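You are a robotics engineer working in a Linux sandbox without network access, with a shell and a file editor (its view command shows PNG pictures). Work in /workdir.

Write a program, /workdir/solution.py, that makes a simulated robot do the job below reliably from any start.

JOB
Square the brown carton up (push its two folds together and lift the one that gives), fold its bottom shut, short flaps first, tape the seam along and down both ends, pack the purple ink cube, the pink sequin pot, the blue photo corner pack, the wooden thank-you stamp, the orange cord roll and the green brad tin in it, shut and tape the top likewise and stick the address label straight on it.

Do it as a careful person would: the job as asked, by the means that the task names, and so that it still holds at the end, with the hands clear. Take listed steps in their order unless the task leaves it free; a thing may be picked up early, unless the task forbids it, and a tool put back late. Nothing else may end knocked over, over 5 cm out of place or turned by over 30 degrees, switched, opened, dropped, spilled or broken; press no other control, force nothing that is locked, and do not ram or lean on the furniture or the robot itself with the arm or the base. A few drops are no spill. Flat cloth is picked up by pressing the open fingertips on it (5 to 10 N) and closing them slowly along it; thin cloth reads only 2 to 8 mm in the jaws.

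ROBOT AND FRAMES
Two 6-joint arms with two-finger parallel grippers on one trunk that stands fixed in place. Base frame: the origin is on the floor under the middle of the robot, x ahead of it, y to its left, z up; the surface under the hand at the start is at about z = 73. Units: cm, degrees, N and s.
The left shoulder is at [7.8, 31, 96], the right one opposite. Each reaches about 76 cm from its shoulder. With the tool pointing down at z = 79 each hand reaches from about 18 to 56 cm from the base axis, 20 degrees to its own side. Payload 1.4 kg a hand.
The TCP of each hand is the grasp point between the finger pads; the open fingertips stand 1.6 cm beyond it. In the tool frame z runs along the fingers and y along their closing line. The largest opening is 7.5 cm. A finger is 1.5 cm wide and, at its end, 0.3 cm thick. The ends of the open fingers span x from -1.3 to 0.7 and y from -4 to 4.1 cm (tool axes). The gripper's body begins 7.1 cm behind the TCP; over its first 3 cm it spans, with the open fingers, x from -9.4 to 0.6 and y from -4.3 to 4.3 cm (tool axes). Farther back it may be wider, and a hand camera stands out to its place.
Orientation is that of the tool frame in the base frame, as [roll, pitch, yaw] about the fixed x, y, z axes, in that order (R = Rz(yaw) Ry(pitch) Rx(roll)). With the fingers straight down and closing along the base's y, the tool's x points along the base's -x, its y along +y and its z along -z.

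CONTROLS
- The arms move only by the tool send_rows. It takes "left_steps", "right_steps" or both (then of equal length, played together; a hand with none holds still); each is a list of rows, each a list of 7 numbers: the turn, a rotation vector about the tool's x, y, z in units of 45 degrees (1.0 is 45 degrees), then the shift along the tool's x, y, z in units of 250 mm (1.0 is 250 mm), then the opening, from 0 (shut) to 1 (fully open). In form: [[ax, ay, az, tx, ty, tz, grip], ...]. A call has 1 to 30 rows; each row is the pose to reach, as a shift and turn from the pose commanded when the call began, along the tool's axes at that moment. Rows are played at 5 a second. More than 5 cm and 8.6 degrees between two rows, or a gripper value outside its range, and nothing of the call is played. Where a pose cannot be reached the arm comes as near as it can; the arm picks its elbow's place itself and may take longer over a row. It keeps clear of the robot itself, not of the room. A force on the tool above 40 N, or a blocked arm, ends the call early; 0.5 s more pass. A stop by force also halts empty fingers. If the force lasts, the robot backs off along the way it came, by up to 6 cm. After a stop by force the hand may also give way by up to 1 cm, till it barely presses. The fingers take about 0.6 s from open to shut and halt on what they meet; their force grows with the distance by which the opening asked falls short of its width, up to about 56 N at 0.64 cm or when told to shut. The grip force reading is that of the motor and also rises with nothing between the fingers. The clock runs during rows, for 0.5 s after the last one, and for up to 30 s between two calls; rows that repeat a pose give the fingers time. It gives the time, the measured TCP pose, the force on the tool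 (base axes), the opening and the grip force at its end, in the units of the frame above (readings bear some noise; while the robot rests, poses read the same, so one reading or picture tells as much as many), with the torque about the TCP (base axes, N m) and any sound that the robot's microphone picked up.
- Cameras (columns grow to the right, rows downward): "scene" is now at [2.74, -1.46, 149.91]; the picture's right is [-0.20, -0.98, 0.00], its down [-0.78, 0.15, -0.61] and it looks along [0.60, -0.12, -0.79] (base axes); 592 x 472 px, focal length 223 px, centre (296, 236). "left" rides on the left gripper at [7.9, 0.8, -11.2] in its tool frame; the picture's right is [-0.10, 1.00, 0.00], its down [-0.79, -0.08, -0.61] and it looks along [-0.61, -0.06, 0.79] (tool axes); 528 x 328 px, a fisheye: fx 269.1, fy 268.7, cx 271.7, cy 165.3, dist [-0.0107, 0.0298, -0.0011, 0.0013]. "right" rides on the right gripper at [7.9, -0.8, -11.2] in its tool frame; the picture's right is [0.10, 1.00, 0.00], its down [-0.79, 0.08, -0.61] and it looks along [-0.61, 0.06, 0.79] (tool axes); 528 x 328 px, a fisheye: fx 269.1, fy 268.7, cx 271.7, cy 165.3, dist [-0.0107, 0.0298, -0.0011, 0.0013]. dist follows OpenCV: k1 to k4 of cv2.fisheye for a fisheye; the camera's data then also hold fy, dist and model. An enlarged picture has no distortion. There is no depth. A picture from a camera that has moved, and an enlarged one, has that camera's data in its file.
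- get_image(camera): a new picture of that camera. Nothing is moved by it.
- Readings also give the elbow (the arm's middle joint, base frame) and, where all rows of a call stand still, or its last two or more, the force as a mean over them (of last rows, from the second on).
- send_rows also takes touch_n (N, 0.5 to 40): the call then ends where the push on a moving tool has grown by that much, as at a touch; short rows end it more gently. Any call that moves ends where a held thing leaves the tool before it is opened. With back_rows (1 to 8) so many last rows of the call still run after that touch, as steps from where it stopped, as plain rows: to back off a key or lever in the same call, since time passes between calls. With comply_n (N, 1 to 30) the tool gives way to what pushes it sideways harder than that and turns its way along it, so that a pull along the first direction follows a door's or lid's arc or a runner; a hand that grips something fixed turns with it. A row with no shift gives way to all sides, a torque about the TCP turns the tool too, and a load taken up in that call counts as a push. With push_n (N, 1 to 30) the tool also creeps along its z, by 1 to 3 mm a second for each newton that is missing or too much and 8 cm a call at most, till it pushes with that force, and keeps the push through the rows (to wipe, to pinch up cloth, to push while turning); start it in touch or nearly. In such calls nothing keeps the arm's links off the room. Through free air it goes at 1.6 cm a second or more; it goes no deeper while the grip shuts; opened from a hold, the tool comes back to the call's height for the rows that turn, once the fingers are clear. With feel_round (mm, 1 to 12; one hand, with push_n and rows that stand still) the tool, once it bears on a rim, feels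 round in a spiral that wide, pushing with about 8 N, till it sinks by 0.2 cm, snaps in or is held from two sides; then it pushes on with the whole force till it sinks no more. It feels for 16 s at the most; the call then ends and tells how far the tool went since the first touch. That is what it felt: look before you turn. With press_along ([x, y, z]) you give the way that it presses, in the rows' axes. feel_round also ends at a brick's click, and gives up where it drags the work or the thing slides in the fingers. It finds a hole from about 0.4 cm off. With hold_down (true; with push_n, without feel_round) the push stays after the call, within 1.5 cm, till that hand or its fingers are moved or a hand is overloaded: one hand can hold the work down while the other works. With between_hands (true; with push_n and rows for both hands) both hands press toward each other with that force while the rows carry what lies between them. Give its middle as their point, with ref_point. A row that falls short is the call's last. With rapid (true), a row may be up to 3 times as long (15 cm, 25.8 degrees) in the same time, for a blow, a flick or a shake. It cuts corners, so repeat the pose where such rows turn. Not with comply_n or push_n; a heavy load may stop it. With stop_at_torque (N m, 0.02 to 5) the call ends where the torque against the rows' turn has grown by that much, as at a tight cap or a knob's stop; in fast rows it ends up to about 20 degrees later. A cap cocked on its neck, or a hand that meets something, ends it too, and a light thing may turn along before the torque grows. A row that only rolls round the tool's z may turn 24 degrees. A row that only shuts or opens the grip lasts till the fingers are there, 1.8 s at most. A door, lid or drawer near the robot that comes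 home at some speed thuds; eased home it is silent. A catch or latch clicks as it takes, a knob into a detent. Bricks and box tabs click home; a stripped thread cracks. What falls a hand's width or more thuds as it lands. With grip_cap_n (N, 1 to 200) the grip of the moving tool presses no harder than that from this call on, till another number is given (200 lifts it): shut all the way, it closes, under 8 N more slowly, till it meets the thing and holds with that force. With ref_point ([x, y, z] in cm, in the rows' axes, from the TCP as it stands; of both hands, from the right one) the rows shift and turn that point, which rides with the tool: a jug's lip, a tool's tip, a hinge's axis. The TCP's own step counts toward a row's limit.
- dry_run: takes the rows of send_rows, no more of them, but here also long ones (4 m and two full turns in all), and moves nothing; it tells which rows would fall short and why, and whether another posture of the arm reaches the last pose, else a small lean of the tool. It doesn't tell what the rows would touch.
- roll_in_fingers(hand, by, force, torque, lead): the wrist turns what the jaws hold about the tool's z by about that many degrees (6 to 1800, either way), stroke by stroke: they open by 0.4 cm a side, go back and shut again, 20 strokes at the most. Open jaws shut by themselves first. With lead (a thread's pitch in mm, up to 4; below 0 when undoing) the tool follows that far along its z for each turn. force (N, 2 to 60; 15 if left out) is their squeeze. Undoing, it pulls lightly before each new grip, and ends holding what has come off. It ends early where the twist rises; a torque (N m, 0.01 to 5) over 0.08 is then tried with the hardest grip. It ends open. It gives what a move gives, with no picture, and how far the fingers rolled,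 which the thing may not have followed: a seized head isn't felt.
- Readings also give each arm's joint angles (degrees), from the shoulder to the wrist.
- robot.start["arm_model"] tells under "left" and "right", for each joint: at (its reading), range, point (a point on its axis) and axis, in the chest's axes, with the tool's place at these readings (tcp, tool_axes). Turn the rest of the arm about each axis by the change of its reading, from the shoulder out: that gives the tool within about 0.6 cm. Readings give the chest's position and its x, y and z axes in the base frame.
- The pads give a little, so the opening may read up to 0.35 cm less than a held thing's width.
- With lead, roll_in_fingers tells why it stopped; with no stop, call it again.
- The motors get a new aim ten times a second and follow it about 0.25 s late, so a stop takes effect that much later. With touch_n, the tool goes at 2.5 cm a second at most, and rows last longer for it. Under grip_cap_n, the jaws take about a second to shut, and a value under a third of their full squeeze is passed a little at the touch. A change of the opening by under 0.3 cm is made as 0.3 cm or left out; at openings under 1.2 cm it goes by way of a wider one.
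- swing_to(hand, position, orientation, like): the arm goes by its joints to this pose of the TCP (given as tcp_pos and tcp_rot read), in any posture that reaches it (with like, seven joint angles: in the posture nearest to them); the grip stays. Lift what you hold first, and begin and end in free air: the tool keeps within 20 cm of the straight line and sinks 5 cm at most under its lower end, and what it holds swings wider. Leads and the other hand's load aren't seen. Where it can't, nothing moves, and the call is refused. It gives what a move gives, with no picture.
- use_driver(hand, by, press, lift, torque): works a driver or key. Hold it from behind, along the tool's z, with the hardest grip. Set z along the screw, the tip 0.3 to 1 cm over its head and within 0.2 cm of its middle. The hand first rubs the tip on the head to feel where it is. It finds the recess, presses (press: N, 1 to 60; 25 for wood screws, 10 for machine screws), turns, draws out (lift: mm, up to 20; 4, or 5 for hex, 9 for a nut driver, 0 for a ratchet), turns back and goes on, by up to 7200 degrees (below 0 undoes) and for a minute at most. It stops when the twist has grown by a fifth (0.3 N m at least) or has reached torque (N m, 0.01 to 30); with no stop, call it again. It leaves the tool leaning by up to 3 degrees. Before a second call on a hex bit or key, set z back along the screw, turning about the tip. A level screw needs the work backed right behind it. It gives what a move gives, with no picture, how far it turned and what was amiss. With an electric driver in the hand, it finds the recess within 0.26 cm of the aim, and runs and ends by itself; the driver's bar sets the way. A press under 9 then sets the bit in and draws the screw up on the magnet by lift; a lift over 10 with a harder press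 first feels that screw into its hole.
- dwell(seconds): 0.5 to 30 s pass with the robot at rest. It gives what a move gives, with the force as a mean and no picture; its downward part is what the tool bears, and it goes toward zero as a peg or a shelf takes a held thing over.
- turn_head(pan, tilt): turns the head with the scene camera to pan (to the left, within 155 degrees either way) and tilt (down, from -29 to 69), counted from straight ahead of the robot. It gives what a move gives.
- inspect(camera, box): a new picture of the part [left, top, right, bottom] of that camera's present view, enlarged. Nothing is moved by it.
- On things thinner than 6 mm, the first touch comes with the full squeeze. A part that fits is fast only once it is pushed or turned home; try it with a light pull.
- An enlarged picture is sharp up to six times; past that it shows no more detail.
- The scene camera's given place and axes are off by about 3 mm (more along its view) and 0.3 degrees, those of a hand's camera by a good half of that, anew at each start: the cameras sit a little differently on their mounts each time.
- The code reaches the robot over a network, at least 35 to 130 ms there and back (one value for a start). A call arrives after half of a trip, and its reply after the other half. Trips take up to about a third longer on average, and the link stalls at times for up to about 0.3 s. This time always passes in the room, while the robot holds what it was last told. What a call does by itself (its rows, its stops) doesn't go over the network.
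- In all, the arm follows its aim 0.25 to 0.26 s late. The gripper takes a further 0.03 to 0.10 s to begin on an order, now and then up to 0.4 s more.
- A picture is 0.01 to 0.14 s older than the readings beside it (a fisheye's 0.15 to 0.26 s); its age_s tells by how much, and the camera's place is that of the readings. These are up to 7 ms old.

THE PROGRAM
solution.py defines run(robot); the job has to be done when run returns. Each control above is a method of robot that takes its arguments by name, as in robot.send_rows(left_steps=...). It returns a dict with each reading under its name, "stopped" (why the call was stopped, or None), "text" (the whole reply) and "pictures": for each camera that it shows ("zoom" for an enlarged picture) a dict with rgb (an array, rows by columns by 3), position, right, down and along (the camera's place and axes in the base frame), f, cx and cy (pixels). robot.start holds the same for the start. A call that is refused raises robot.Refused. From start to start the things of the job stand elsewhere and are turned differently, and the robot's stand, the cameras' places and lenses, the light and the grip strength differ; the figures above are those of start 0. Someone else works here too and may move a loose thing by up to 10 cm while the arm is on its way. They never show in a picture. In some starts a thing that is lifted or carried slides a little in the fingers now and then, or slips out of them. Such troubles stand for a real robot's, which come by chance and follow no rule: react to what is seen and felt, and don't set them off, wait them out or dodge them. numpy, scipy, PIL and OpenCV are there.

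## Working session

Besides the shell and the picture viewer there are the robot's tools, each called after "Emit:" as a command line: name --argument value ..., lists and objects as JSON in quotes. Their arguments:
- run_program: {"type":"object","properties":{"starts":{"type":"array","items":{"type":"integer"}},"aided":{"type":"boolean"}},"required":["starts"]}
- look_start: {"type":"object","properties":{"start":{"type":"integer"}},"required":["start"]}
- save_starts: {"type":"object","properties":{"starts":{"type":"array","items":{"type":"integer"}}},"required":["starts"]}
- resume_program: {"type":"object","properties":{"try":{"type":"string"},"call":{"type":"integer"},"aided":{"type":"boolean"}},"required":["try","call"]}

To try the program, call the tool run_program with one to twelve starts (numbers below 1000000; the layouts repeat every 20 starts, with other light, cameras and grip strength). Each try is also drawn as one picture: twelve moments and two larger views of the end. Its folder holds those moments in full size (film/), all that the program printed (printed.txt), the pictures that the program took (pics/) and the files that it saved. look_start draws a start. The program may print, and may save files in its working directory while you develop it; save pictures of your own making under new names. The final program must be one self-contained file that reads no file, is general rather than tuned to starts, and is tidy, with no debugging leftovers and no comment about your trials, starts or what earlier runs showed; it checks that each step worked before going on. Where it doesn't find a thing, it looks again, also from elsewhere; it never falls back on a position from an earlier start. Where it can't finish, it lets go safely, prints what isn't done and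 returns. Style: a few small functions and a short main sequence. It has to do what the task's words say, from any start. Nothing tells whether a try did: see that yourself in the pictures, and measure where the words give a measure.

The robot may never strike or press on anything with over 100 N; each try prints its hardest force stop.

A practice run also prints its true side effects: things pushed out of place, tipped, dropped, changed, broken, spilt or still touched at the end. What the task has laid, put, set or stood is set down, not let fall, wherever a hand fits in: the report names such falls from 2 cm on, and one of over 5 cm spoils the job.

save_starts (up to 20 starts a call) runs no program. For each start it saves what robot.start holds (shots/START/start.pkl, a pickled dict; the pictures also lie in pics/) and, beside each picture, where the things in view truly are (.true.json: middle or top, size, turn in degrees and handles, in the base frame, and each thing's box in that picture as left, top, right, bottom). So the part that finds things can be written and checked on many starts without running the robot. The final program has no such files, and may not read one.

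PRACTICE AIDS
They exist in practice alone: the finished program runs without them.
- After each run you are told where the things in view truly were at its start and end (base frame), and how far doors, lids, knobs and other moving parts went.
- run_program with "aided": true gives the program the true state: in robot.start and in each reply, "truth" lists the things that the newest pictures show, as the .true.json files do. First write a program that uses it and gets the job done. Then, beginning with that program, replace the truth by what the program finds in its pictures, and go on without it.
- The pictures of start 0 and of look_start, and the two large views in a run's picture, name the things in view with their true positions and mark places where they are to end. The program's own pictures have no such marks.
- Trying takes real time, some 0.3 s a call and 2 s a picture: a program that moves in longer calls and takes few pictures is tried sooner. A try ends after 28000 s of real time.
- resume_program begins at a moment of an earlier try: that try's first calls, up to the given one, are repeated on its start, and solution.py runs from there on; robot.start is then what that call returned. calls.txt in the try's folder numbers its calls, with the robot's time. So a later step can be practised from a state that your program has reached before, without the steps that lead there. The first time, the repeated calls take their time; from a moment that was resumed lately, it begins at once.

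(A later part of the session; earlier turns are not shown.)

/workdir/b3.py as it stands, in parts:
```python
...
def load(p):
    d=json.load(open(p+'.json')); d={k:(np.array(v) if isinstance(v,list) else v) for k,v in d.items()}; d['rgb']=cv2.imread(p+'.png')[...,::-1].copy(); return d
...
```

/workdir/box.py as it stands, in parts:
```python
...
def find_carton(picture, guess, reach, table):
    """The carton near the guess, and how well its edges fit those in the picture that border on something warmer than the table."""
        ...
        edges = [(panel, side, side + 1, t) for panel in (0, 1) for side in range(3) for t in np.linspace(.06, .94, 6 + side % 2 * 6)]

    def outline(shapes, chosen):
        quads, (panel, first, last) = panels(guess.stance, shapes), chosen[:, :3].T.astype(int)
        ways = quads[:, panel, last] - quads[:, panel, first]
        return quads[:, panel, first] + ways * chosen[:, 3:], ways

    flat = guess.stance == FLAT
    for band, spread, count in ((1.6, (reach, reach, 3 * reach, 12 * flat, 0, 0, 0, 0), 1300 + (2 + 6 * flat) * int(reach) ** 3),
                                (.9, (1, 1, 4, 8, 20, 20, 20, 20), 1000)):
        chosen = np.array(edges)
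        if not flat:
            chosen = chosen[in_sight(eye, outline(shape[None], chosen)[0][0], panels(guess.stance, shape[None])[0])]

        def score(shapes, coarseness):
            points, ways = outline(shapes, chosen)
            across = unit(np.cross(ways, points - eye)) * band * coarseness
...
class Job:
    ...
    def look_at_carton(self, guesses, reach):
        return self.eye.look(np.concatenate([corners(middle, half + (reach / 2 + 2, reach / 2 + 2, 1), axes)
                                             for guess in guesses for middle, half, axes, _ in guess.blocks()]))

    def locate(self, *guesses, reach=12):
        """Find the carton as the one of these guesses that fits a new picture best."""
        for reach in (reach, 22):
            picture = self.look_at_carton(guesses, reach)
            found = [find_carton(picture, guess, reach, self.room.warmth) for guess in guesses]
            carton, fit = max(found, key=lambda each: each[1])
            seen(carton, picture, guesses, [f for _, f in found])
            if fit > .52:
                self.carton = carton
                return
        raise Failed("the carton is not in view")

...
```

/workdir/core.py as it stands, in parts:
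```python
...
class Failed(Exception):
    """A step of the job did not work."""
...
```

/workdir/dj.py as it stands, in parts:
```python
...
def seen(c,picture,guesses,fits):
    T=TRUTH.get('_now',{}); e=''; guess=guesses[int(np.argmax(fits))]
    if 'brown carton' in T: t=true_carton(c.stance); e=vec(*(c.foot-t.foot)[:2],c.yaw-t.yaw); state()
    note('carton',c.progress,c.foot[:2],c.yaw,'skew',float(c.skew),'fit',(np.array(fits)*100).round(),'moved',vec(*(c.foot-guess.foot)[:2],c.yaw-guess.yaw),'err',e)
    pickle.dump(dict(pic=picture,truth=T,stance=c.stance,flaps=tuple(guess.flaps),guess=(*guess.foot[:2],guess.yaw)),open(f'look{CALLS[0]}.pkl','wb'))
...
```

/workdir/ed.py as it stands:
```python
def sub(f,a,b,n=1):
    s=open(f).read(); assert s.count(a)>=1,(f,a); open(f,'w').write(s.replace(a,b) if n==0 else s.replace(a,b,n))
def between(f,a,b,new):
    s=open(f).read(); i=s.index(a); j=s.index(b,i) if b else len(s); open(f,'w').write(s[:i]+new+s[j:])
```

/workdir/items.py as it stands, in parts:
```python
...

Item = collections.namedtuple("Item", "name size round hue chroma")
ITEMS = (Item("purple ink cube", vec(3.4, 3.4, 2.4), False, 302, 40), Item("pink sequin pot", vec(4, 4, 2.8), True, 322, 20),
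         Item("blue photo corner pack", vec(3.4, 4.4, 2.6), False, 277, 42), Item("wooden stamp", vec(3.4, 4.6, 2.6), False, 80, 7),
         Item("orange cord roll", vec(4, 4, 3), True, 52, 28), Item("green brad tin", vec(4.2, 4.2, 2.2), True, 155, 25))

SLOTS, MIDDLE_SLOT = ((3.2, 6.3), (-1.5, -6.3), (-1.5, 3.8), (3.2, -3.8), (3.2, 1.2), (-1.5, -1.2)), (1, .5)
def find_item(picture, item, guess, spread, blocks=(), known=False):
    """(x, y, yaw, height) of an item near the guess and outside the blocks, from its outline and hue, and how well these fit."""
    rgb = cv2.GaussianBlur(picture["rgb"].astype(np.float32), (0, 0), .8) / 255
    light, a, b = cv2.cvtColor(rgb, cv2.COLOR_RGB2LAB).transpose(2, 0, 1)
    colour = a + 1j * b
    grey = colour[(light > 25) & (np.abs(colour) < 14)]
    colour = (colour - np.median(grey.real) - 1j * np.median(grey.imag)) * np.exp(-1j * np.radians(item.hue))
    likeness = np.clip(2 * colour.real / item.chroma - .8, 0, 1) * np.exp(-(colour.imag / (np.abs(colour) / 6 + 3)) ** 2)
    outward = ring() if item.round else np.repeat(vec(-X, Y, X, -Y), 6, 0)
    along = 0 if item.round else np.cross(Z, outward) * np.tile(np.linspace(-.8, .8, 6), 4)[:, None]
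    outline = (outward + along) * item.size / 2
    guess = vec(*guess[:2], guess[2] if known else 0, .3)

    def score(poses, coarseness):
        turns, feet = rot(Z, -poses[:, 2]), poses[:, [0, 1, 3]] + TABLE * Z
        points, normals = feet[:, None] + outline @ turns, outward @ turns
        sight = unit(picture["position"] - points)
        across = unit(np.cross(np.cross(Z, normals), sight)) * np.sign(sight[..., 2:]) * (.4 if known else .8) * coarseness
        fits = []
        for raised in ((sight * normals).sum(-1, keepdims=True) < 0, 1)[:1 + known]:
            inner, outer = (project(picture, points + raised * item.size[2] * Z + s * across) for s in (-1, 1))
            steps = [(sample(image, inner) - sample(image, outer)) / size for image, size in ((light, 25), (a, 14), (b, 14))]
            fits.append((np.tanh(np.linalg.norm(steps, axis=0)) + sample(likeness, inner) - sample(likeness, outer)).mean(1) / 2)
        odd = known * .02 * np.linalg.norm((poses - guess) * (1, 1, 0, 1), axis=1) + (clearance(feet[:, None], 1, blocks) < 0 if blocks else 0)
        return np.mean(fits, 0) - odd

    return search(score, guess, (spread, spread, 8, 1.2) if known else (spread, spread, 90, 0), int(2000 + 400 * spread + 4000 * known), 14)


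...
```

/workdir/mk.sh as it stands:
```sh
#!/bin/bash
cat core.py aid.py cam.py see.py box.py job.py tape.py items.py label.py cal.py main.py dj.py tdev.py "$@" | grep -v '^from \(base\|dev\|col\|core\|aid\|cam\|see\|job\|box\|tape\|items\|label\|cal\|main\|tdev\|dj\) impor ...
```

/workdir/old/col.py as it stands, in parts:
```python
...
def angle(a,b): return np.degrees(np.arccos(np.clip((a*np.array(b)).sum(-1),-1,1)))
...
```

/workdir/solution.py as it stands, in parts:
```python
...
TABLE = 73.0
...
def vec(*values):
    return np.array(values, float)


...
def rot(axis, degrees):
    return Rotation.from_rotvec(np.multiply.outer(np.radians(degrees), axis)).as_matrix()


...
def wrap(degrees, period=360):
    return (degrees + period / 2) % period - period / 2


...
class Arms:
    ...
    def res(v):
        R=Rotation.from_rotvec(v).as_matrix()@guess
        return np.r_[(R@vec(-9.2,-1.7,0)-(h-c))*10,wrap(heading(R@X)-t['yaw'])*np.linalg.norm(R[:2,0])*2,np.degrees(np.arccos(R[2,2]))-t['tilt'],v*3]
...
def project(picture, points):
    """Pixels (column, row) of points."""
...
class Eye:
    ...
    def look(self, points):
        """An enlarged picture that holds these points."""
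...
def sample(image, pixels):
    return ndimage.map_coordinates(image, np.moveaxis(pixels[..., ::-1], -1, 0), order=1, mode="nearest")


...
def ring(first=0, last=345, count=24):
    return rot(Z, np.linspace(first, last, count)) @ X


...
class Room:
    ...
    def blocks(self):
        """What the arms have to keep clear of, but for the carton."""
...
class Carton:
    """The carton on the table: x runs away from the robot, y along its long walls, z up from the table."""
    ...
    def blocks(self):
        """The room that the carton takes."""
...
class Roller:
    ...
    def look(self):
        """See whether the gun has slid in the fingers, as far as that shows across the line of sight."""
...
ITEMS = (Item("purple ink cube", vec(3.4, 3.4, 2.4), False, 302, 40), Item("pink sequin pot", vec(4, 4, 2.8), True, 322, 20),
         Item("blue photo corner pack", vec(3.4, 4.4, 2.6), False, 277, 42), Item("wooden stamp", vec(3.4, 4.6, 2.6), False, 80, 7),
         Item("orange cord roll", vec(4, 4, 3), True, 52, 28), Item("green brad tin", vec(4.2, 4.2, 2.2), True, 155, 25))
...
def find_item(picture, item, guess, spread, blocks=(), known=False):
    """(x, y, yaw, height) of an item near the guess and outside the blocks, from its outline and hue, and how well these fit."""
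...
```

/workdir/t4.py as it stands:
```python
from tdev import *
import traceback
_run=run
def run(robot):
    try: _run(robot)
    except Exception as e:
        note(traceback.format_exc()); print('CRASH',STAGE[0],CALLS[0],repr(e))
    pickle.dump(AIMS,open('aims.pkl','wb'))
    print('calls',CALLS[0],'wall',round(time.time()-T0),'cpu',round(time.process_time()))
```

View /tmp/m.png

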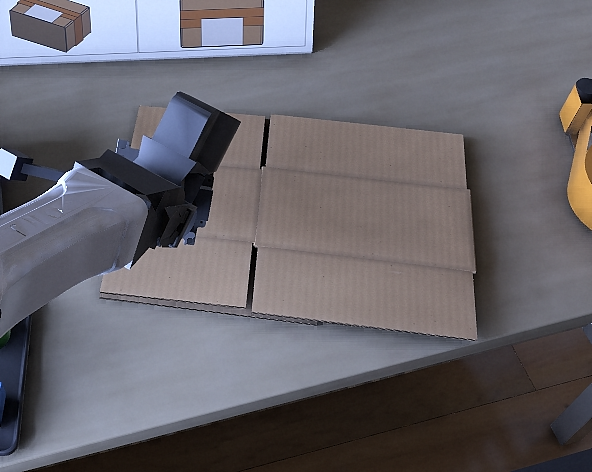

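```bash
cd /workdir && python3 - <<'E'
from ed import *
between('box.py','        for reach in (reach, 22):\n            picture = self.look_at_carton','        raise Failed("the carton is not in view")','''        found = []
        for reach, enough in ((reach, .66), (22, .52)):
            picture = self.look_at_carton(guesses, reach)
            found += [find_carton(picture, guess, each, self.room.warmth) for guess in guesses for each in (2, reach)]
            carton, fit = max(found, key=lambda each: each[1])
            seen(carton, picture, guesses, [f for _, f in found])
            if fit > enough:
                self.carton = carton
                return
''')
sub('dj.py','guess=guesses[int(np.argmax(fits))]','guess=guesses[int(np.argmax(fits))//2%len(guesses)]')
sub('box.py','1300 + (2 + 6 * flat) * int(reach) ** 3','1300 + (2 + 2 * flat) * int(reach) ** 3')
E
./mk.sh t4.py; sed -n '/==== pack_all/,/==== seal/p' runs/109_start55/log.txt | grep -v "easiest\|STOPPED stopped in row [38]\|^.....  C" | cut -c1-200; ls runs/109_start55/*.pkl | grep "head\|item" | tr '\n' ' '
```

```text
[367] ==== pack_all wall 1029 cpu 27
[367] ==== pack wall 1029 cpu 27
[368] purple ink cube [51.  14.9  1.   0.3] 64.4 [50.0, 14.0, 74.6] yaw 90.0 tilt 0 z [73.4, 75.8]
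[370] hover [47.  16.2 -1.9 -0.3] 61.5 [46.9, 16.0, 74.6] yaw 88.0 tilt 0 z [73.4, 75.8]
[372] STOPPED stopped in row 1 (left hand): the force on the tool changed by as much as was asked; the commanded pose now lies on the row's line, as far along as the tool got
[374] took 6.0 [46.9, 16.0, 74.6] yaw 88.0 tilt 0 z [73.4, 75.8]
[376] purple ink cube [47.3 16.5 -1.5  0.3] 62.7 [46.9, 16.0, 74.6] yaw 88.0 tilt 0 z [73.4, 75.8]
[378] hover [47.5 16.4 -1.7 -0.2] 68.8 [46.9, 16.0, 74.6] yaw 88.0 tilt 0 z [73.4, 75.8]
[382] took 3.4 [46.7, 15.9, 79.0] yaw 88.0 tilt 0 z [77.8, 80.2]
[382] aside 35.3 10.0 -135 0.0
[386] set [ 0.1 -0.1 -0.1] [-0.5 -0.2  0.8] [35.4, 9.2, 74.3] yaw -45.0 tilt 1 z [73.0, 75.5] C[49.4, -24.1, 78.2] -83.0 90 f90
[389] left it [35.4, 9.2, 74.2] yaw -46.0 tilt 0 z [73.0, 75.4]
[392] purple ink cube [35.4  9.6 43.7  0.3] 53.1 [35.4, 9.2, 74.2] yaw -46.0 tilt 0 z [73.0, 75.4]
[393] carton (4, 0) [ 42.3 -25.3] 6.9 skew 3.1 fit [80.] moved [-0.  -0.2  0.2] err [ 0.5 -0.3 -0.1]
[396] hover [35.5  9.9 45.   0.3] 72.9 [35.4, 9.2, 74.2] yaw -46.0 tilt 0 z [73.0, 75.4]
[400] took 3.4 [35.4, 9.2, 78.9] yaw -45.0 tilt 0 z [77.7, 80.1]
[402] set [ 1.5 -0.1  0.9] [-0.6  0.1 -0.1] [46.4, -19.4, 77.1] yaw -73.0 tilt 33 z [74.8, 79.4] C[50.2, -24.0, 78.2] -82.0 90 f90 b90
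[405] left it [46.9, -18.7, 74.9] yaw -81.0 tilt 0 z [73.7, 76.1]
[406] ==== pack wall 1154 cpu 32
[407] pink sequin pot [50.  22.2 55.2  0.3] 58.6 [49.5, 21.6, 74.8] yaw 95.0 tilt 0 z [73.4, 76.2]
[410] hover [49.8 22.1 56.4  0.6] 67.4 [49.5, 21.6, 74.8] yaw 95.0 tilt 0 z [73.4, 76.2]
[414] took 3.9 [49.5, 21.6, 79.5] yaw 95.0 tilt 0 z [78.0, 80.9]
[414] aside 35.3 10.0 -180 0.0
[417] set [ 0.  -0.2  0.3] [0.5 0.1 1.8] [35.8, 9.4, 74.4] yaw -140.0 tilt 1 z [73.0, 75.9] C[50.4, -24.0, 78.2] -81.0 90 f90
[420] left it [35.8, 9.4, 74.4] yaw -140.0 tilt 0 z [73.0, 75.8]
[422] pink sequin pot [ 35.9   9.8 -43.8   0.3] 46.1 [35.8, 9.4, 74.4] yaw -140.0 tilt 0 z [73.0, 75.8]
[423] carton (4, 0) [ 43.2 -25.3] 9.1 skew 2.6 fit [78.] moved [0.9 0.  2.2] err [ 0.4 -0.1  0.1]
[426] hover [ 36.1  10.2 -40.4  -0. ] 34.0 [35.8, 9.4, 74.4] yaw -140.0 tilt 0 z [73.0, 75.8]
[432] took 3.9 [35.6, 9.5, 78.3] yaw -133.0 tilt 2 z [76.8, 79.8]
[434] set [-0.  -0.3 -0.2] [ 0.3  1.  -0.1] [42.5, -32.1, 75.7] yaw -170.0 tilt 18 z [73.6, 77.7] C[50.4, -24.0, 78.2] -81.0 90 b90 f90
[437] left it [42.5, -32.2, 75.2] yaw -171.0 tilt 0 z [73.7, 76.6]
[439] ==== pack wall 1253 cpu 36
[440] blue photo corner pack [49.4 30.1 93.5  0.3] 55.9 [48.7, 28.8, 74.7] yaw 91.0 tilt 0 z [73.4, 76.0]
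[442] hover [48.8 28.9 90.7 -0.1] 38.5 [48.7, 28.8, 74.7] yaw 91.0 tilt 0 z [73.4, 76.0]
[447] took 4.3 [48.5, 28.3, 79.6] yaw 91.0 tilt 0 z [78.3, 80.9]
[447] aside 35.3 10.0 -45 0.0
[450] set [ 0.   0.1 -0.5] [ 1.3 -1.4  1.7] [34.9, 9.0, 74.3] yaw -45.0 tilt 0 z [73.0, 75.6] C[50.4, -24.0, 78.2] -81.0 90 f90
[453] left it [35.0, 9.0, 74.3] yaw -45.0 tilt 0 z [73.0, 75.6]
[456] blue photo corner pack [42.6 13.8  6.9  0.3] 49.4 [35.0, 9.0, 74.3] yaw -45.0 tilt 0 z [73.0, 75.6]
[457] carton (4, 0) [ 43.3 -25.3] 9.1 skew 2.6 fit [80.] moved [ 0.  -0.  -0.1] err [ 0.4 -0.1  0.1]
[460] hover [43.  14.4  6.5  0.8] 46.1 [35.0, 9.0, 74.3] yaw -45.0 tilt 0 z [73.0, 75.6]
[464] took 3.4 [35.0, 9.0, 74.3] yaw -45.0 tilt 0 z [73.0, 75.6]
[468] set [ 0.2  0.1 -0.6] [ 0.9 -0.1  1.8] [35.0, 9.0, 74.3] yaw -45.0 tilt 0 z [73.0, 75.6] C[50.4, -24.0, 78.3] -81.0 90 b90 f90
[471] left it [35.0, 9.0, 74.3] yaw -45.0 tilt 0 z [73.0, 75.6]
[472] ==== pack wall 1371 cpu 39
[473] wooden stamp [ 42.3  21.5 -43.5   0.3] 49.9 [41.2, -21.2, 75.0] yaw -80.0 tilt 0 z [73.7, 76.4]
[475] hover [ 41.3  21.  -34.    0.9] 34.6 [41.2, -21.2, 75.0] yaw -80.0 tilt 0 z [73.7, 76.4]
[479] took 3.9 [41.2, -21.2, 75.0] yaw -80.0 tilt 0 z [73.7, 76.4]
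[479] aside 35.3 10.0 -180 0.0
[482] STOPPED stopped in row 2 (left hand): the force on the tool changed by as much as was asked; the commanded pose now lies on the row's line, as far along as the tool got
[482] set [-0.   0.1  3.2] [ 0.5 -0.7  1.8] [41.2, -21.2, 75.0] yaw -80.0 tilt 0 z [73.7, 76.4] C[50.4, -24.0, 78.2] -81.0 90 f90
[485] left it [41.2, -21.2, 75.0] yaw -80.0 tilt 0 z [73.7, 76.4]
[487] wooden stamp [36.6  9.7 23.6  0.3] 46.2 [41.2, -21.2, 75.0] yaw -80.0 tilt 0 z [73.7, 76.4]
[488] carton (4, 0) [ 43.2 -25.4] 9.4 skew 2.6 fit [79.] moved [-0.1 -0.   0.4] err [ 0.4 -0.2  0.4]
[491] hover [36.2  9.8 15.   1. ] 41.4 [41.2, -21.2, 75.0] yaw -80.0 tilt 0 z [73.7, 76.4]
[495] STOPPED stopped in row 4 (right hand): the held thing left the tool; the commanded pose is now the measured one
[495] took 3.4 [41.2, -21.2, 75.0] yaw -80.0 tilt 0 z [73.7, 76.4]
[499] left it [41.2, -21.2, 75.0] yaw -80.0 tilt 0 z [73.7, 76.4]
[501] inside 41.3 -20.6 70.5 [41.2, -21.2, 75.0] yaw -80.0 tilt 0 z [73.7, 76.4]
[503] ==== pack wall 1468 cpu 43
[504] orange cord roll [35.9  9.4 30.3  0.3] 80.0 [34.7, 8.6, 77.1] yaw -62.0 tilt 0 z [75.6, 78.6]
[505] carton (4, 0) [ 43.3 -25.3] 9.1 skew 2.7 fit [80.] moved [ 0.1  0.  -0.3] err [ 0.5 -0.1  0.1]
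[508] hover [35.4  8.8 38.8  1.9] 78.5 [34.7, 8.6, 77.1] yaw -62.0 tilt 0 z [75.6, 78.6]
[512] took 3.9 [34.6, 8.5, 81.9] yaw -62.0 tilt 0 z [80.3, 83.4]
[514] set [-0.2  0.  -1.5] [-1.1  0.3  1.3] [45.8, -24.0, 75.8] yaw -96.0 tilt 21 z [73.4, 78.2] C[50.4, -24.0, 78.2] -81.0 90 f90 b90
[517] left it [46.5, -23.7, 74.9] yaw -98.0 tilt 0 z [73.4, 76.4]
[518] ==== pack wall 1526 cpu 45
[519] green brad tin [41.5 29.1 71.3  0.3] 81.6 [41.2, 28.3, 74.5] yaw 98.0 tilt 0 z [73.4, 75.6]
[521] hover [41.4 29.  71.6  0.6] 78.4 [41.2, 28.3, 74.5] yaw 98.0 tilt 0 z [73.4, 75.6]
[526] took 4.1 [41.0, 28.6, 79.1] yaw 101.0 tilt 1 z [77.9, 80.3]
[526] aside 35.3 10.0 -30 0.0
[529] STOPPED stopped in row 2 (left hand): the force on the tool changed by as much as was asked; the commanded pose now lies on the row's line, as far along as the tool got
[529] set [0.2 0.  3. ] [0.6 0.  0.9] [35.3, 9.3, 76.7] yaw 0.0 tilt 1 z [75.6, 77.9] C[50.4, -24.0, 78.2] -81.0 90 f90
[532] left it [35.3, 9.3, 76.7] yaw 0.0 tilt 0 z [75.6, 77.8]
[535] green brad tin [36.7 10.2 10.4  0.3] 88.1 [35.3, 9.3, 76.7] yaw 0.0 tilt 0 z [75.6, 77.8]
[536] carton (4, 0) [ 43.1 -25.3] 9.0 skew 2.7 fit [80.] moved [-0.2  0.1 -0.1] err [ 0.3 -0.1 -0. ]
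[539] hover [36.   9.6  0.5  1.9] 67.3 [35.3, 9.3, 76.7] yaw 0.0 tilt 0 z [75.6, 77.8]
[543] took 4.0 [35.3, 9.4, 81.3] yaw 4.0 tilt 0 z [80.2, 82.4]
[546] set [ 0.1 -0.1 -0.8] [1.3 0.9 1.5] [41.6, -27.2, 75.5] yaw 157.0 tilt 8 z [74.1, 77.0] C[50.3, -24.0, 78.3] -81.0 90 b90 f90
[549] left it [41.8, -27.3, 74.5] yaw 157.0 tilt 0 z [73.4, 75.6]
[552] left behind [40.1 41.2 39.4 38.8 40.3 40.7]
[553] left behind [40.  41.4 43.  38.4 40.7 40.8]
[555] carton (4, 0) [ 43.1 -25.3] 8.9 skew 2.6 fit [81.] moved [ 0. -0. -0.] err [ 0.4 -0.1 -0.1]
[555] ==== seal wall 1639 cpu 51
runs/109_start55/head368.pkl runs/109_start55/head376.pkl runs/109_start55/head392.pkl runs/109_start55/head407.pkl runs/109_start55/head422.pkl runs/109_start55/head440.pkl runs/109_start55/head456.pkl runs/109_start55/head473.pkl runs/109_start55/head487.pkl runs/109_start55/head504.pkl runs/109_start55/head519.pkl runs/109_start55/head535.pkl runs/109_start55/item370.pkl runs/109_start55/item378.pkl runs/109_start55/item396.pkl runs/109_start55/item410.pkl runs/109_start55/item426.pkl runs/109_start55/item442.pkl runs/109_start55/item460.pkl runs/109_start55/item475.pkl runs/109_start55/item491.pkl runs/109_start55/item508.pkl runs/109_start55/item521.pkl runs/109_start55/item539.pkl 
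```

```bash
cd /tmp && cat > /tmp/f3.py <<'E'
import pickle,sys,glob,cv2,numpy as np
ims=[pickle.load(open(f'/workdir/runs/109_start55/{n}.pkl','rb'))[0]['rgb'][...,::-1] for n in ('head440','head456','head473','item426','item442','item460')]
ims=[cv2.resize(i,(592,472)) for i in ims]
cv2.imwrite('/tmp/m.png',np.vstack([np.hstack(ims[:3]),np.hstack(ims[3:])]))
E
python3 f3.py; ls /workdir/runs/*/head*.pkl | wc -l; ls /workdir/runs/*/item*.pkl | wc -l; ls /workdir/shots | wc -l
```

```text
180
219
20
```

View /tmp/m.png

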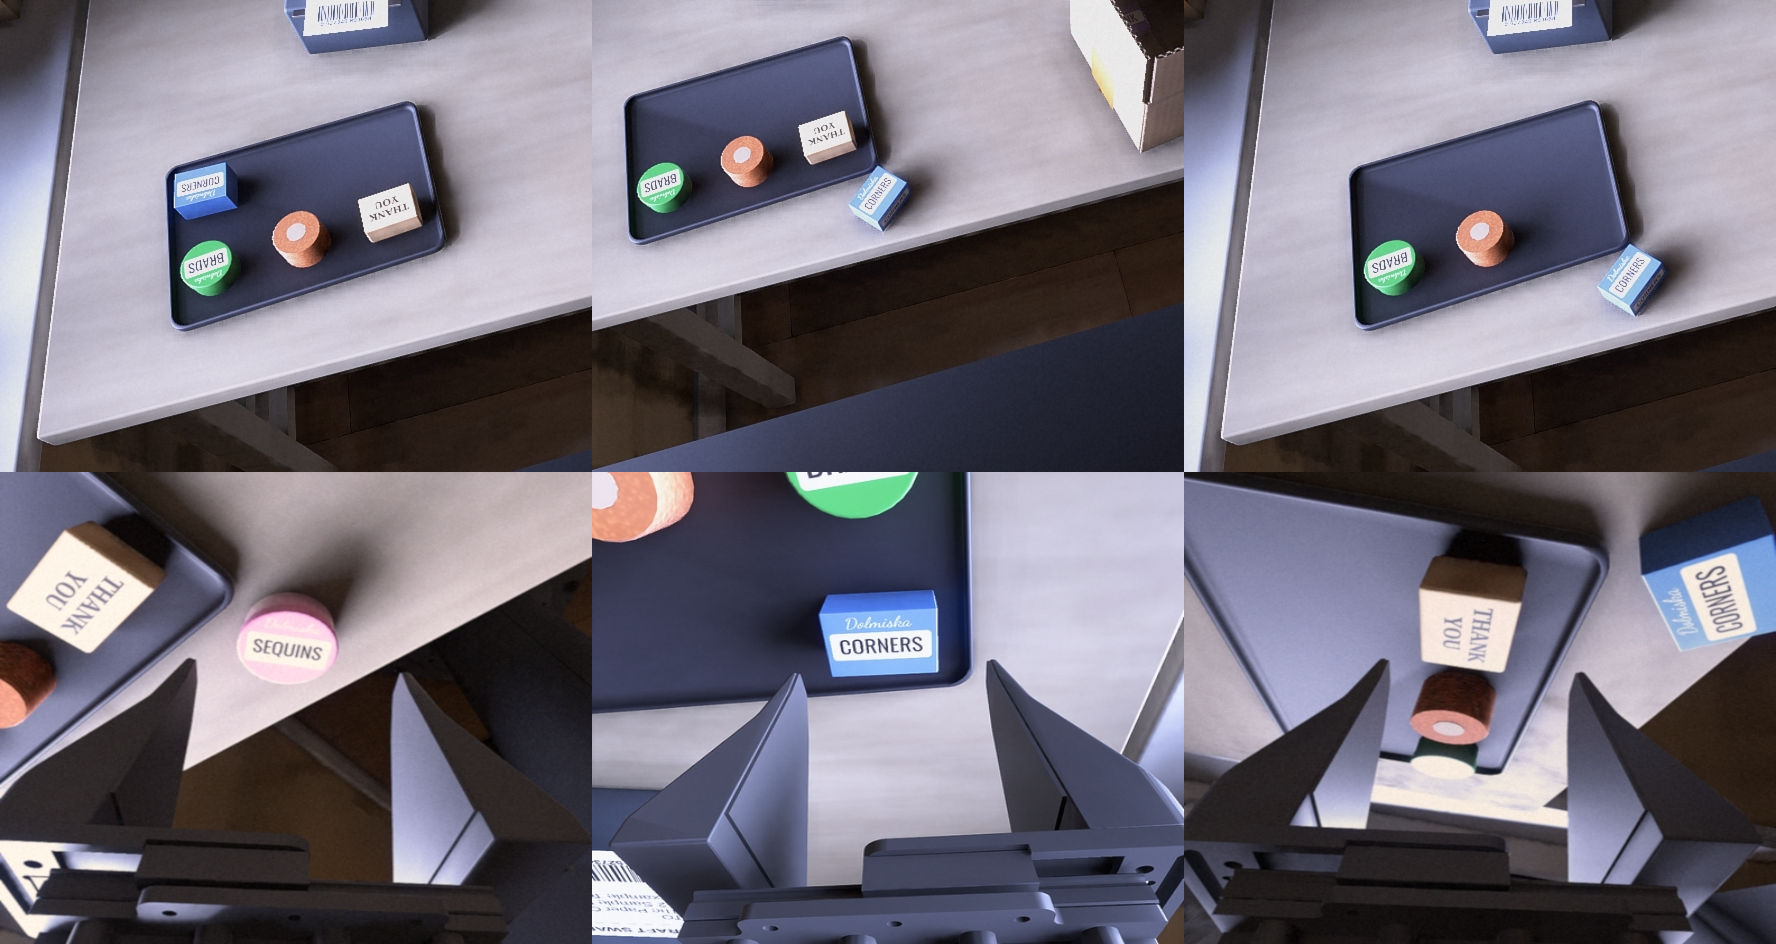

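```bash
cd /tmp && cat > /tmp/f4.py <<'E'
import pickle,sys,glob
sys.path.insert(0,'/workdir')
from solution import *
KEY={'purple':0,'pink':1,'blue':2,'wooden':3,'orange':4,'green':5}
out=collections.defaultdict(list)
for fn in sorted(glob.glob('/workdir/runs/*/head*.pkl')+glob.glob('/workdir/runs/*/item*.pkl')):
    d=pickle.load(open(fn,'rb'))
    if not isinstance(d,tuple) or len(d)!=4 or not d[3]: continue
    pic,name,guess,T=d
    rgb = cv2.GaussianBlur(pic["rgb"].astype(np.float32), (0, 0), .8) / 255
    light, a, b = cv2.cvtColor(rgb, cv2.COLOR_RGB2LAB).transpose(2, 0, 1)
    colour = a + 1j * b
    grey = colour[(light > 25) & (np.abs(colour) < 14)]
    colour = (colour - np.median(grey.real) - 1j * np.median(grey.imag))
    t=[t for k,t in T.items() if k.split()[0]==name.split()[0]]
    if not t: continue
    t=t[0]; i=KEY[name.split()[0]]; it=ITEMS[i]
    c=vec(*t['centre'])
    if c[1]<-12: continue
    pl,fit=find_item(pic,it,vec(c[0],c[1],t['yaw']+90),1.5,known=True)
    outward = ring() if it.round else np.repeat(vec(-X, Y, X, -Y), 6, 0)
    along = 0 if it.round else np.cross(Z, outward) * np.tile(np.linspace(-.8, .8, 6), 4)[:, None]
    pts=vec(pl[0],pl[1],TABLE+pl[3]+it.size[2])+((outward+along)*it.size/2-.3*outward)@rot(Z,-pl[2])
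    v=sample(colour,project(pic,pts)); m=v.mean(); L=sample(light,project(pic,pts)).mean()
    out[i,fn.split('/')[-1][:4]].append((np.degrees(np.angle(m))%360,abs(m),L,fit,fn[14:]))
for k in sorted(out):
    A=np.array([r[:4] for r in out[k]]); A[:,0]=ITEMS[k[0]].hue+wrap(A[:,0]-ITEMS[k[0]].hue)
    print(ITEMS[k[0]].name,k[1],len(A),'hue',np.percentile(A[:,0],(0,10,50,90,100)).round(),'chroma',np.percentile(A[:,1],(0,10,50,90,100)).round(),'L',np.percentile(A[:,2],(0,50,100)).round(),'fit',np.percentile(A[:,3],(0,10,50)).round(2))
pickle.dump(dict(out),open('/tmp/hues.pkl','wb'))
E
time python3 f4.py
```

```text
purple ink cube head 26 hue [302. 304. 306. 309. 310.] chroma [25. 30. 44. 54. 57.] L [36. 69. 82.] fit [0.57 0.58 0.64]
purple ink cube item 28 hue [300. 304. 306. 310. 319.] chroma [26. 30. 47. 54. 55.] L [24. 70. 83.] fit [0.5  0.61 0.69]
pink sequin pot head 36 hue [309. 325. 325. 335. 347.] chroma [ 5.  9. 26. 29. 35.] L [75. 87. 95.] fit [0.42 0.53 0.71]
pink sequin pot item 38 hue [312. 325. 328. 366. 433.] chroma [ 2.  5. 13. 33. 34.] L [54. 92. 97.] fit [0.3  0.43 0.62]
blue photo corner pack head 24 hue [232. 247. 263. 278. 283.] chroma [12. 18. 28. 45. 49.] L [63. 77. 89.] fit [0.41 0.44 0.57]
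blue photo corner pack item 40 hue [137. 229. 254. 281. 286.] chroma [ 6.  7. 20. 45. 54.] L [59. 79. 99.] fit [0.34 0.45 0.49]
wooden stamp head 50 hue [ 30.  32.  88. 113. 152.] chroma [ 5.  8. 10. 32. 37.] L [ 44.  89. 100.] fit [0.36 0.41 0.71]
wooden stamp item 50 hue [ 26.  81.  86. 108. 126.] chroma [ 3.  5. 10. 11. 43.] L [ 34.  83. 100.] fit [0.27 0.36 0.79]
orange cord roll head 21 hue [51. 52. 55. 57. 61.] chroma [31. 34. 37. 39. 40.] L [50. 65. 77.] fit [0.73 0.78 0.81]
orange cord roll item 21 hue [47. 52. 54. 57. 60.] chroma [26. 34. 37. 40. 44.] L [35. 66. 80.] fit [0.77 0.83 0.86]
green brad tin head 21 hue [148. 148. 150. 154. 167.] chroma [24. 42. 47. 50. 51.] L [66. 83. 91.] fit [0.66 0.76 0.79]
green brad tin item 21 hue [146. 148. 149. 150. 168.] chroma [13. 40. 50. 59. 60.] L [60. 81. 96.] fit [0.53 0.7  0.78]
real	1m11.893s
user	1m5.829s
sys	0m5.756s
```

```bash
cd /workdir && python3 - <<'E'
from ed import *
sub('items.py','''Item = collections.namedtuple("Item", "name size round hue chroma")
ITEMS = (Item("purple ink cube", vec(3.4, 3.4, 2.4), False, 302, 40), Item("pink sequin pot", vec(4, 4, 2.8), True, 322, 20),
         Item("blue photo corner pack", vec(3.4, 4.4, 2.6), False, 277, 42), Item("wooden stamp", vec(3.4, 4.6, 2.6), False, 80, 7),
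         Item("orange cord roll", vec(4, 4, 3), True, 52, 28), Item("green brad tin", vec(4.2, 4.2, 2.2), True, 155, 25))
''','''Item = collections.namedtuple("Item", "name size round colours")  # colours: (hue, chroma) in mild and in strong light
ITEMS = (Item("purple ink cube", vec(3.4, 3.4, 2.4), False, ((303, 38), (308, 28))),
         Item("pink sequin pot", vec(4, 4, 2.8), True, ((324, 20), (335, 9))),
         Item("blue photo corner pack", vec(3.4, 4.4, 2.6), False, ((277, 40), (260, 24), (238, 13))),
         Item("wooden stamp", vec(3.4, 4.6, 2.6), False, ((80, 7),)),
         Item("orange cord roll", vec(4, 4, 3), True, ((52, 28),)),
         Item("green brad tin", vec(4.2, 4.2, 2.2), True, ((152, 25),)))
''')
sub('items.py','''    colour = (colour - np.median(grey.real) - 1j * np.median(grey.imag)) * np.exp(-1j * np.radians(item.hue))
    likeness = np.clip(2 * colour.real / item.chroma - .8, 0, 1) * np.exp(-(colour.imag / (np.abs(colour) / 6 + 3)) ** 2)
''','''    colour = colour - np.median(grey.real) - 1j * np.median(grey.imag)
    likeness = 0
    for hue, chroma in item.colours:
        turned = colour * np.exp(-1j * np.radians(hue))
        likeness = np.maximum(likeness, np.clip(2 * turned.real / chroma - .8, 0, 1) * np.exp(-(turned.imag / (np.abs(turned) / 6 + 3)) ** 2))
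''')
sub('items.py','''            fits.append((np.tanh(np.linalg.norm(steps, axis=0)) + sample(likeness, inner) - sample(likeness, outer)).mean(1) / 2)
''','''            edge, within, without = np.tanh(np.linalg.norm(steps, axis=0)).mean(1), sample(likeness, inner).mean(1), sample(likeness, outer).mean(1)
            fits.append((edge * (1 if known else np.minimum(.3 + 1.4 * within, 1)) + within - without) / 2)
''')
E
./mk.sh t4.py; cd /tmp; cat > /tmp/f5.py <<'E'
import pickle,sys,glob
sys.path.insert(0,'/workdir')
from solution import *
from multiprocessing import Pool
def f(fn):
    d=pickle.load(open(fn,'rb'))
    if not isinstance(d,tuple) or len(d)!=4 or not d[3]: return []
    pic,name,guess,T=d; res=[]
    A=pickle.load(open(os.path.dirname(fn)+'/aims.pkl','rb')); n=int(re.findall(r'head(\d+)',fn)[0])
    if n not in A or len(A[n])<3: return []
    c=Carton(*pickle.loads(A[n][2])[0])
    for i,it in enumerate(ITEMS):
        t=[t for k,t in T.items() if k.split()[0]==it.name.split()[0]]
        p=vec(*t[0]['centre']) if t else vec(0,-99,0)
        there=np.abs(p[:2]-guess[:2]).max()<13 and p[1]>-12
        if not there and np.abs(p[:2]-guess[:2]).max()<20 and p[1]>-12: continue
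        pl,fit=find_item(pic,it,guess,13,c.blocks())
        res.append((i,there,np.linalg.norm(pl[:2]-p[:2]),fit,fn[14:],pl.round(1)))
    return res
fs=sorted(glob.glob('/workdir/runs/10[3-9]*/head*.pkl'))
fs=[x for k,x in enumerate(fs) if k%2==0 or 'start55' in x or 'start51' in x]
R=sum(Pool(2).map(f,fs),[])
for i,it in enumerate(ITEMS):
    pos=[r for r in R if r[0]==i and r[1]]; neg=[r for r in R if r[0]==i and not r[1]]
    print(it.name,len(pos),'wrong',[(r[4],round(r[2],1),round(r[3],2)) for r in pos if r[2]>2.7],'pos',np.percentile([r[3] for r in pos],(0,10,50)).round(2),'neg',len(neg),np.percentile([r[3] for r in neg] or [0],(50,90,100)).round(2))
    print('   low',[(r[4],round(r[3],2)) for r in sorted(pos,key=lambda r:r[3])[:3]],'high',[(r[4],round(r[3],2),r[5]) for r in sorted(neg,key=lambda r:-r[3])[:2]])
E
time python3 f5.py
```

```text
purple ink cube 16 wrong [] pos [0.56 0.65 0.86] neg 79 [0.15 0.26 0.39]
   low [('109_start55/head392.pkl', np.float64(0.56)), ('103_start1/head387.pkl', np.float64(0.62)), ('109_start55/head376.pkl', np.float64(0.68))] high [('109_start51/head388.pkl', np.float64(0.39), array([ 32.1,  15.8, -45.4,   0.3])), ('103_start1/head418.pkl', np.float64(0.38), array([ 33.9,  23.6, -73.5,   0.3]))]
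pink sequin pot 20 wrong [] pos [0.5  0.7  0.79] neg 70 [0.14 0.15 0.15]
   low [('107_start40/head423.pkl', np.float64(0.5)), ('109_start55/head422.pkl', np.float64(0.53)), ('109_start55/head407.pkl', np.float64(0.72))] high [('109_start55/head535.pkl', np.float64(0.15), array([36.5, 10. ,  1. ,  0.3])), ('109_start59/head442.pkl', np.float64(0.15), array([56.1, 14.4, 45. ,  0.3]))]
blue photo corner pack 39 wrong [] pos [0.23 0.49 0.74] neg 50 [0.15 0.22 0.36]
   low [('109_start55/head504.pkl', np.float64(0.23)), ('109_start55/head487.pkl', np.float64(0.28)), ('109_start55/head535.pkl', np.float64(0.41))] high [('109_start59/head508.pkl', np.float64(0.36), array([44.7, 20.9, 12.7,  0.3])), ('109_start59/head539.pkl', np.float64(0.33), array([44.7, 21. , 12.1,  0.3]))]
wooden stamp 68 wrong [('107_start40/head392.pkl', np.float64(3.6), np.float64(0.51)), ('107_start40/head423.pkl', np.float64(3.5), np.float64(0.53)), ('107_start40/head446.pkl', np.float64(3.8), np.float64(0.5))] pos [0.37 0.47 0.74] neg 26 [0.26 0.35 0.38]
   low [('109_start51/head498.pkl', np.float64(0.37)), ('109_start51/head493.pkl', np.float64(0.38)), ('109_start51/head483.pkl', np.float64(0.38))] high [('109_start54/head501.pkl', np.float64(0.38), array([36.8, -0.8, 63.6,  0.3])), ('109_start55/head535.pkl', np.float64(0.37), array([ 26.7,  20.2, -88.4,   0.3]))]
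orange cord roll 59 wrong [] pos [0.75 0.8  0.86] neg 17 [0.15 0.16 0.16]
   low [('105_start36/head410.pkl', np.float64(0.75)), ('105_start36/head378.pkl', np.float64(0.75)), ('105_start36/head438.pkl', np.float64(0.76))] high [('109_start51/head488.pkl', np.float64(0.16), array([ 37. , -11.4, -33.5,   0.3])), ('109_start51/head498.pkl', np.float64(0.16), array([ 37. , -11.4,  41.4,   0.3]))]
green brad tin 66 wrong [] pos [0.38 0.79 0.89] neg 12 [0.13 0.15 0.15]
   low [('105_start36/head410.pkl', np.float64(0.38)), ('105_start36/head378.pkl', np.float64(0.45)), ('105_start36/head438.pkl', np.float64(0.64))] high [('107_start23/head418.pkl', np.float64(0.15), array([36. ,  8.5, 49.2,  0.3])), ('107_start42/head458.pkl', np.float64(0.15), array([46.3, 17.4, 51.3,  0.3]))]
real	0m36.016s
user	1m2.309s
sys	0m7.793s
```

```bash
cd /tmp; cat > /tmp/f6.py <<'E'
import pickle,sys,glob
sys.path.insert(0,'/workdir')
from solution import *
from multiprocessing import Pool
def f(run):
    fs=sorted(glob.glob(run+'/look*.pkl'),key=lambda x:int(re.findall(r'look(\d+)',x)[0]))
    ds=[(fn,pickle.load(open(fn,'rb'))) for fn in fs]
    ds=[x for x in ds if x[1]['stance']==4 and sum(x[1]['flaps'])==0]
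    if not ds: return ''
    fn,d=ds[-3]
    A=pickle.load(open(run+'/aims.pkl','rb')); room=pickle.loads(A[max(A)][2])[1]
    c=Carton(*d['guess'],4); out=[]
    for it in ITEMS:
        pl,fit=find_item(d['pic'],it,vec(room['edge']+16,-28),24,c.blocks()); out.append(f"{fit:.2f}"+(str(pl[:2].round()) if fit>.4 else ''))
    return fn[14:]+' '+' '.join(out)+' '+str(c.foot[:2].round())
for r in Pool(2).map(f,sorted(glob.glob('/workdir/runs/10[3579]*'))): 
    if r: print(r)
E
time python3 f6.py
```

```text
103_start1/look538.pkl 0.19 0.09 0.18 0.39 0.09 0.11 [ 43. -25.]
103_start16/look443.pkl 0.09 0.08 0.21 0.31 0.16 0.08 [ 42. -25.]
105_start25/look537.pkl 0.09 0.13 0.19 0.47[ 23. -46.] 0.19 0.12 [ 43. -25.]
105_start36/look576.pkl 0.10 0.10 0.25 0.49[ 65. -19.] 0.18 0.11 [ 43. -25.]
107_start23/look489.pkl 0.12 0.12 0.24 0.47[ 23. -50.] 0.31 0.11 [ 43. -25.]
107_start37/look492.pkl 0.10 0.08 0.23 0.45[ 63. -39.] 0.08 0.08 [ 43. -25.]
107_start40/look560.pkl 0.12 0.12 0.32 0.41[ 68. -38.] 0.31 0.11 [ 48. -25.]
107_start42/look556.pkl 0.10 0.09 0.17 0.48[ 30. -50.] 0.12 0.08 [ 48. -25.]
109_start44/look540.pkl 0.10 0.12 0.22 0.51[ 26. -47.] 0.30 0.11 [ 43. -25.]
109_start46/look520.pkl 0.10 0.11 0.19 0.52[ 41. -49.] 0.22 0.10 [ 43. -25.]
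109_start51/look577.pkl 0.11 0.12 0.18 0.47[ 19. -23.] 0.16 0.11 [ 43. -26.]
109_start54/look540.pkl 0.11 0.11 0.26 0.51[ 18. -29.] 0.33 0.10 [ 44. -25.]
109_start55/look555.pkl 0.10 0.10 0.11 0.55[ 27. -47.] 0.15 0.10 [ 43. -25.]
109_start59/look560.pkl 0.09 0.10 0.06 0.54[ 29. -50.] 0.24 0.09 [ 45. -25.]
real	0m9.509s
user	0m15.020s
sys	0m1.565s
```

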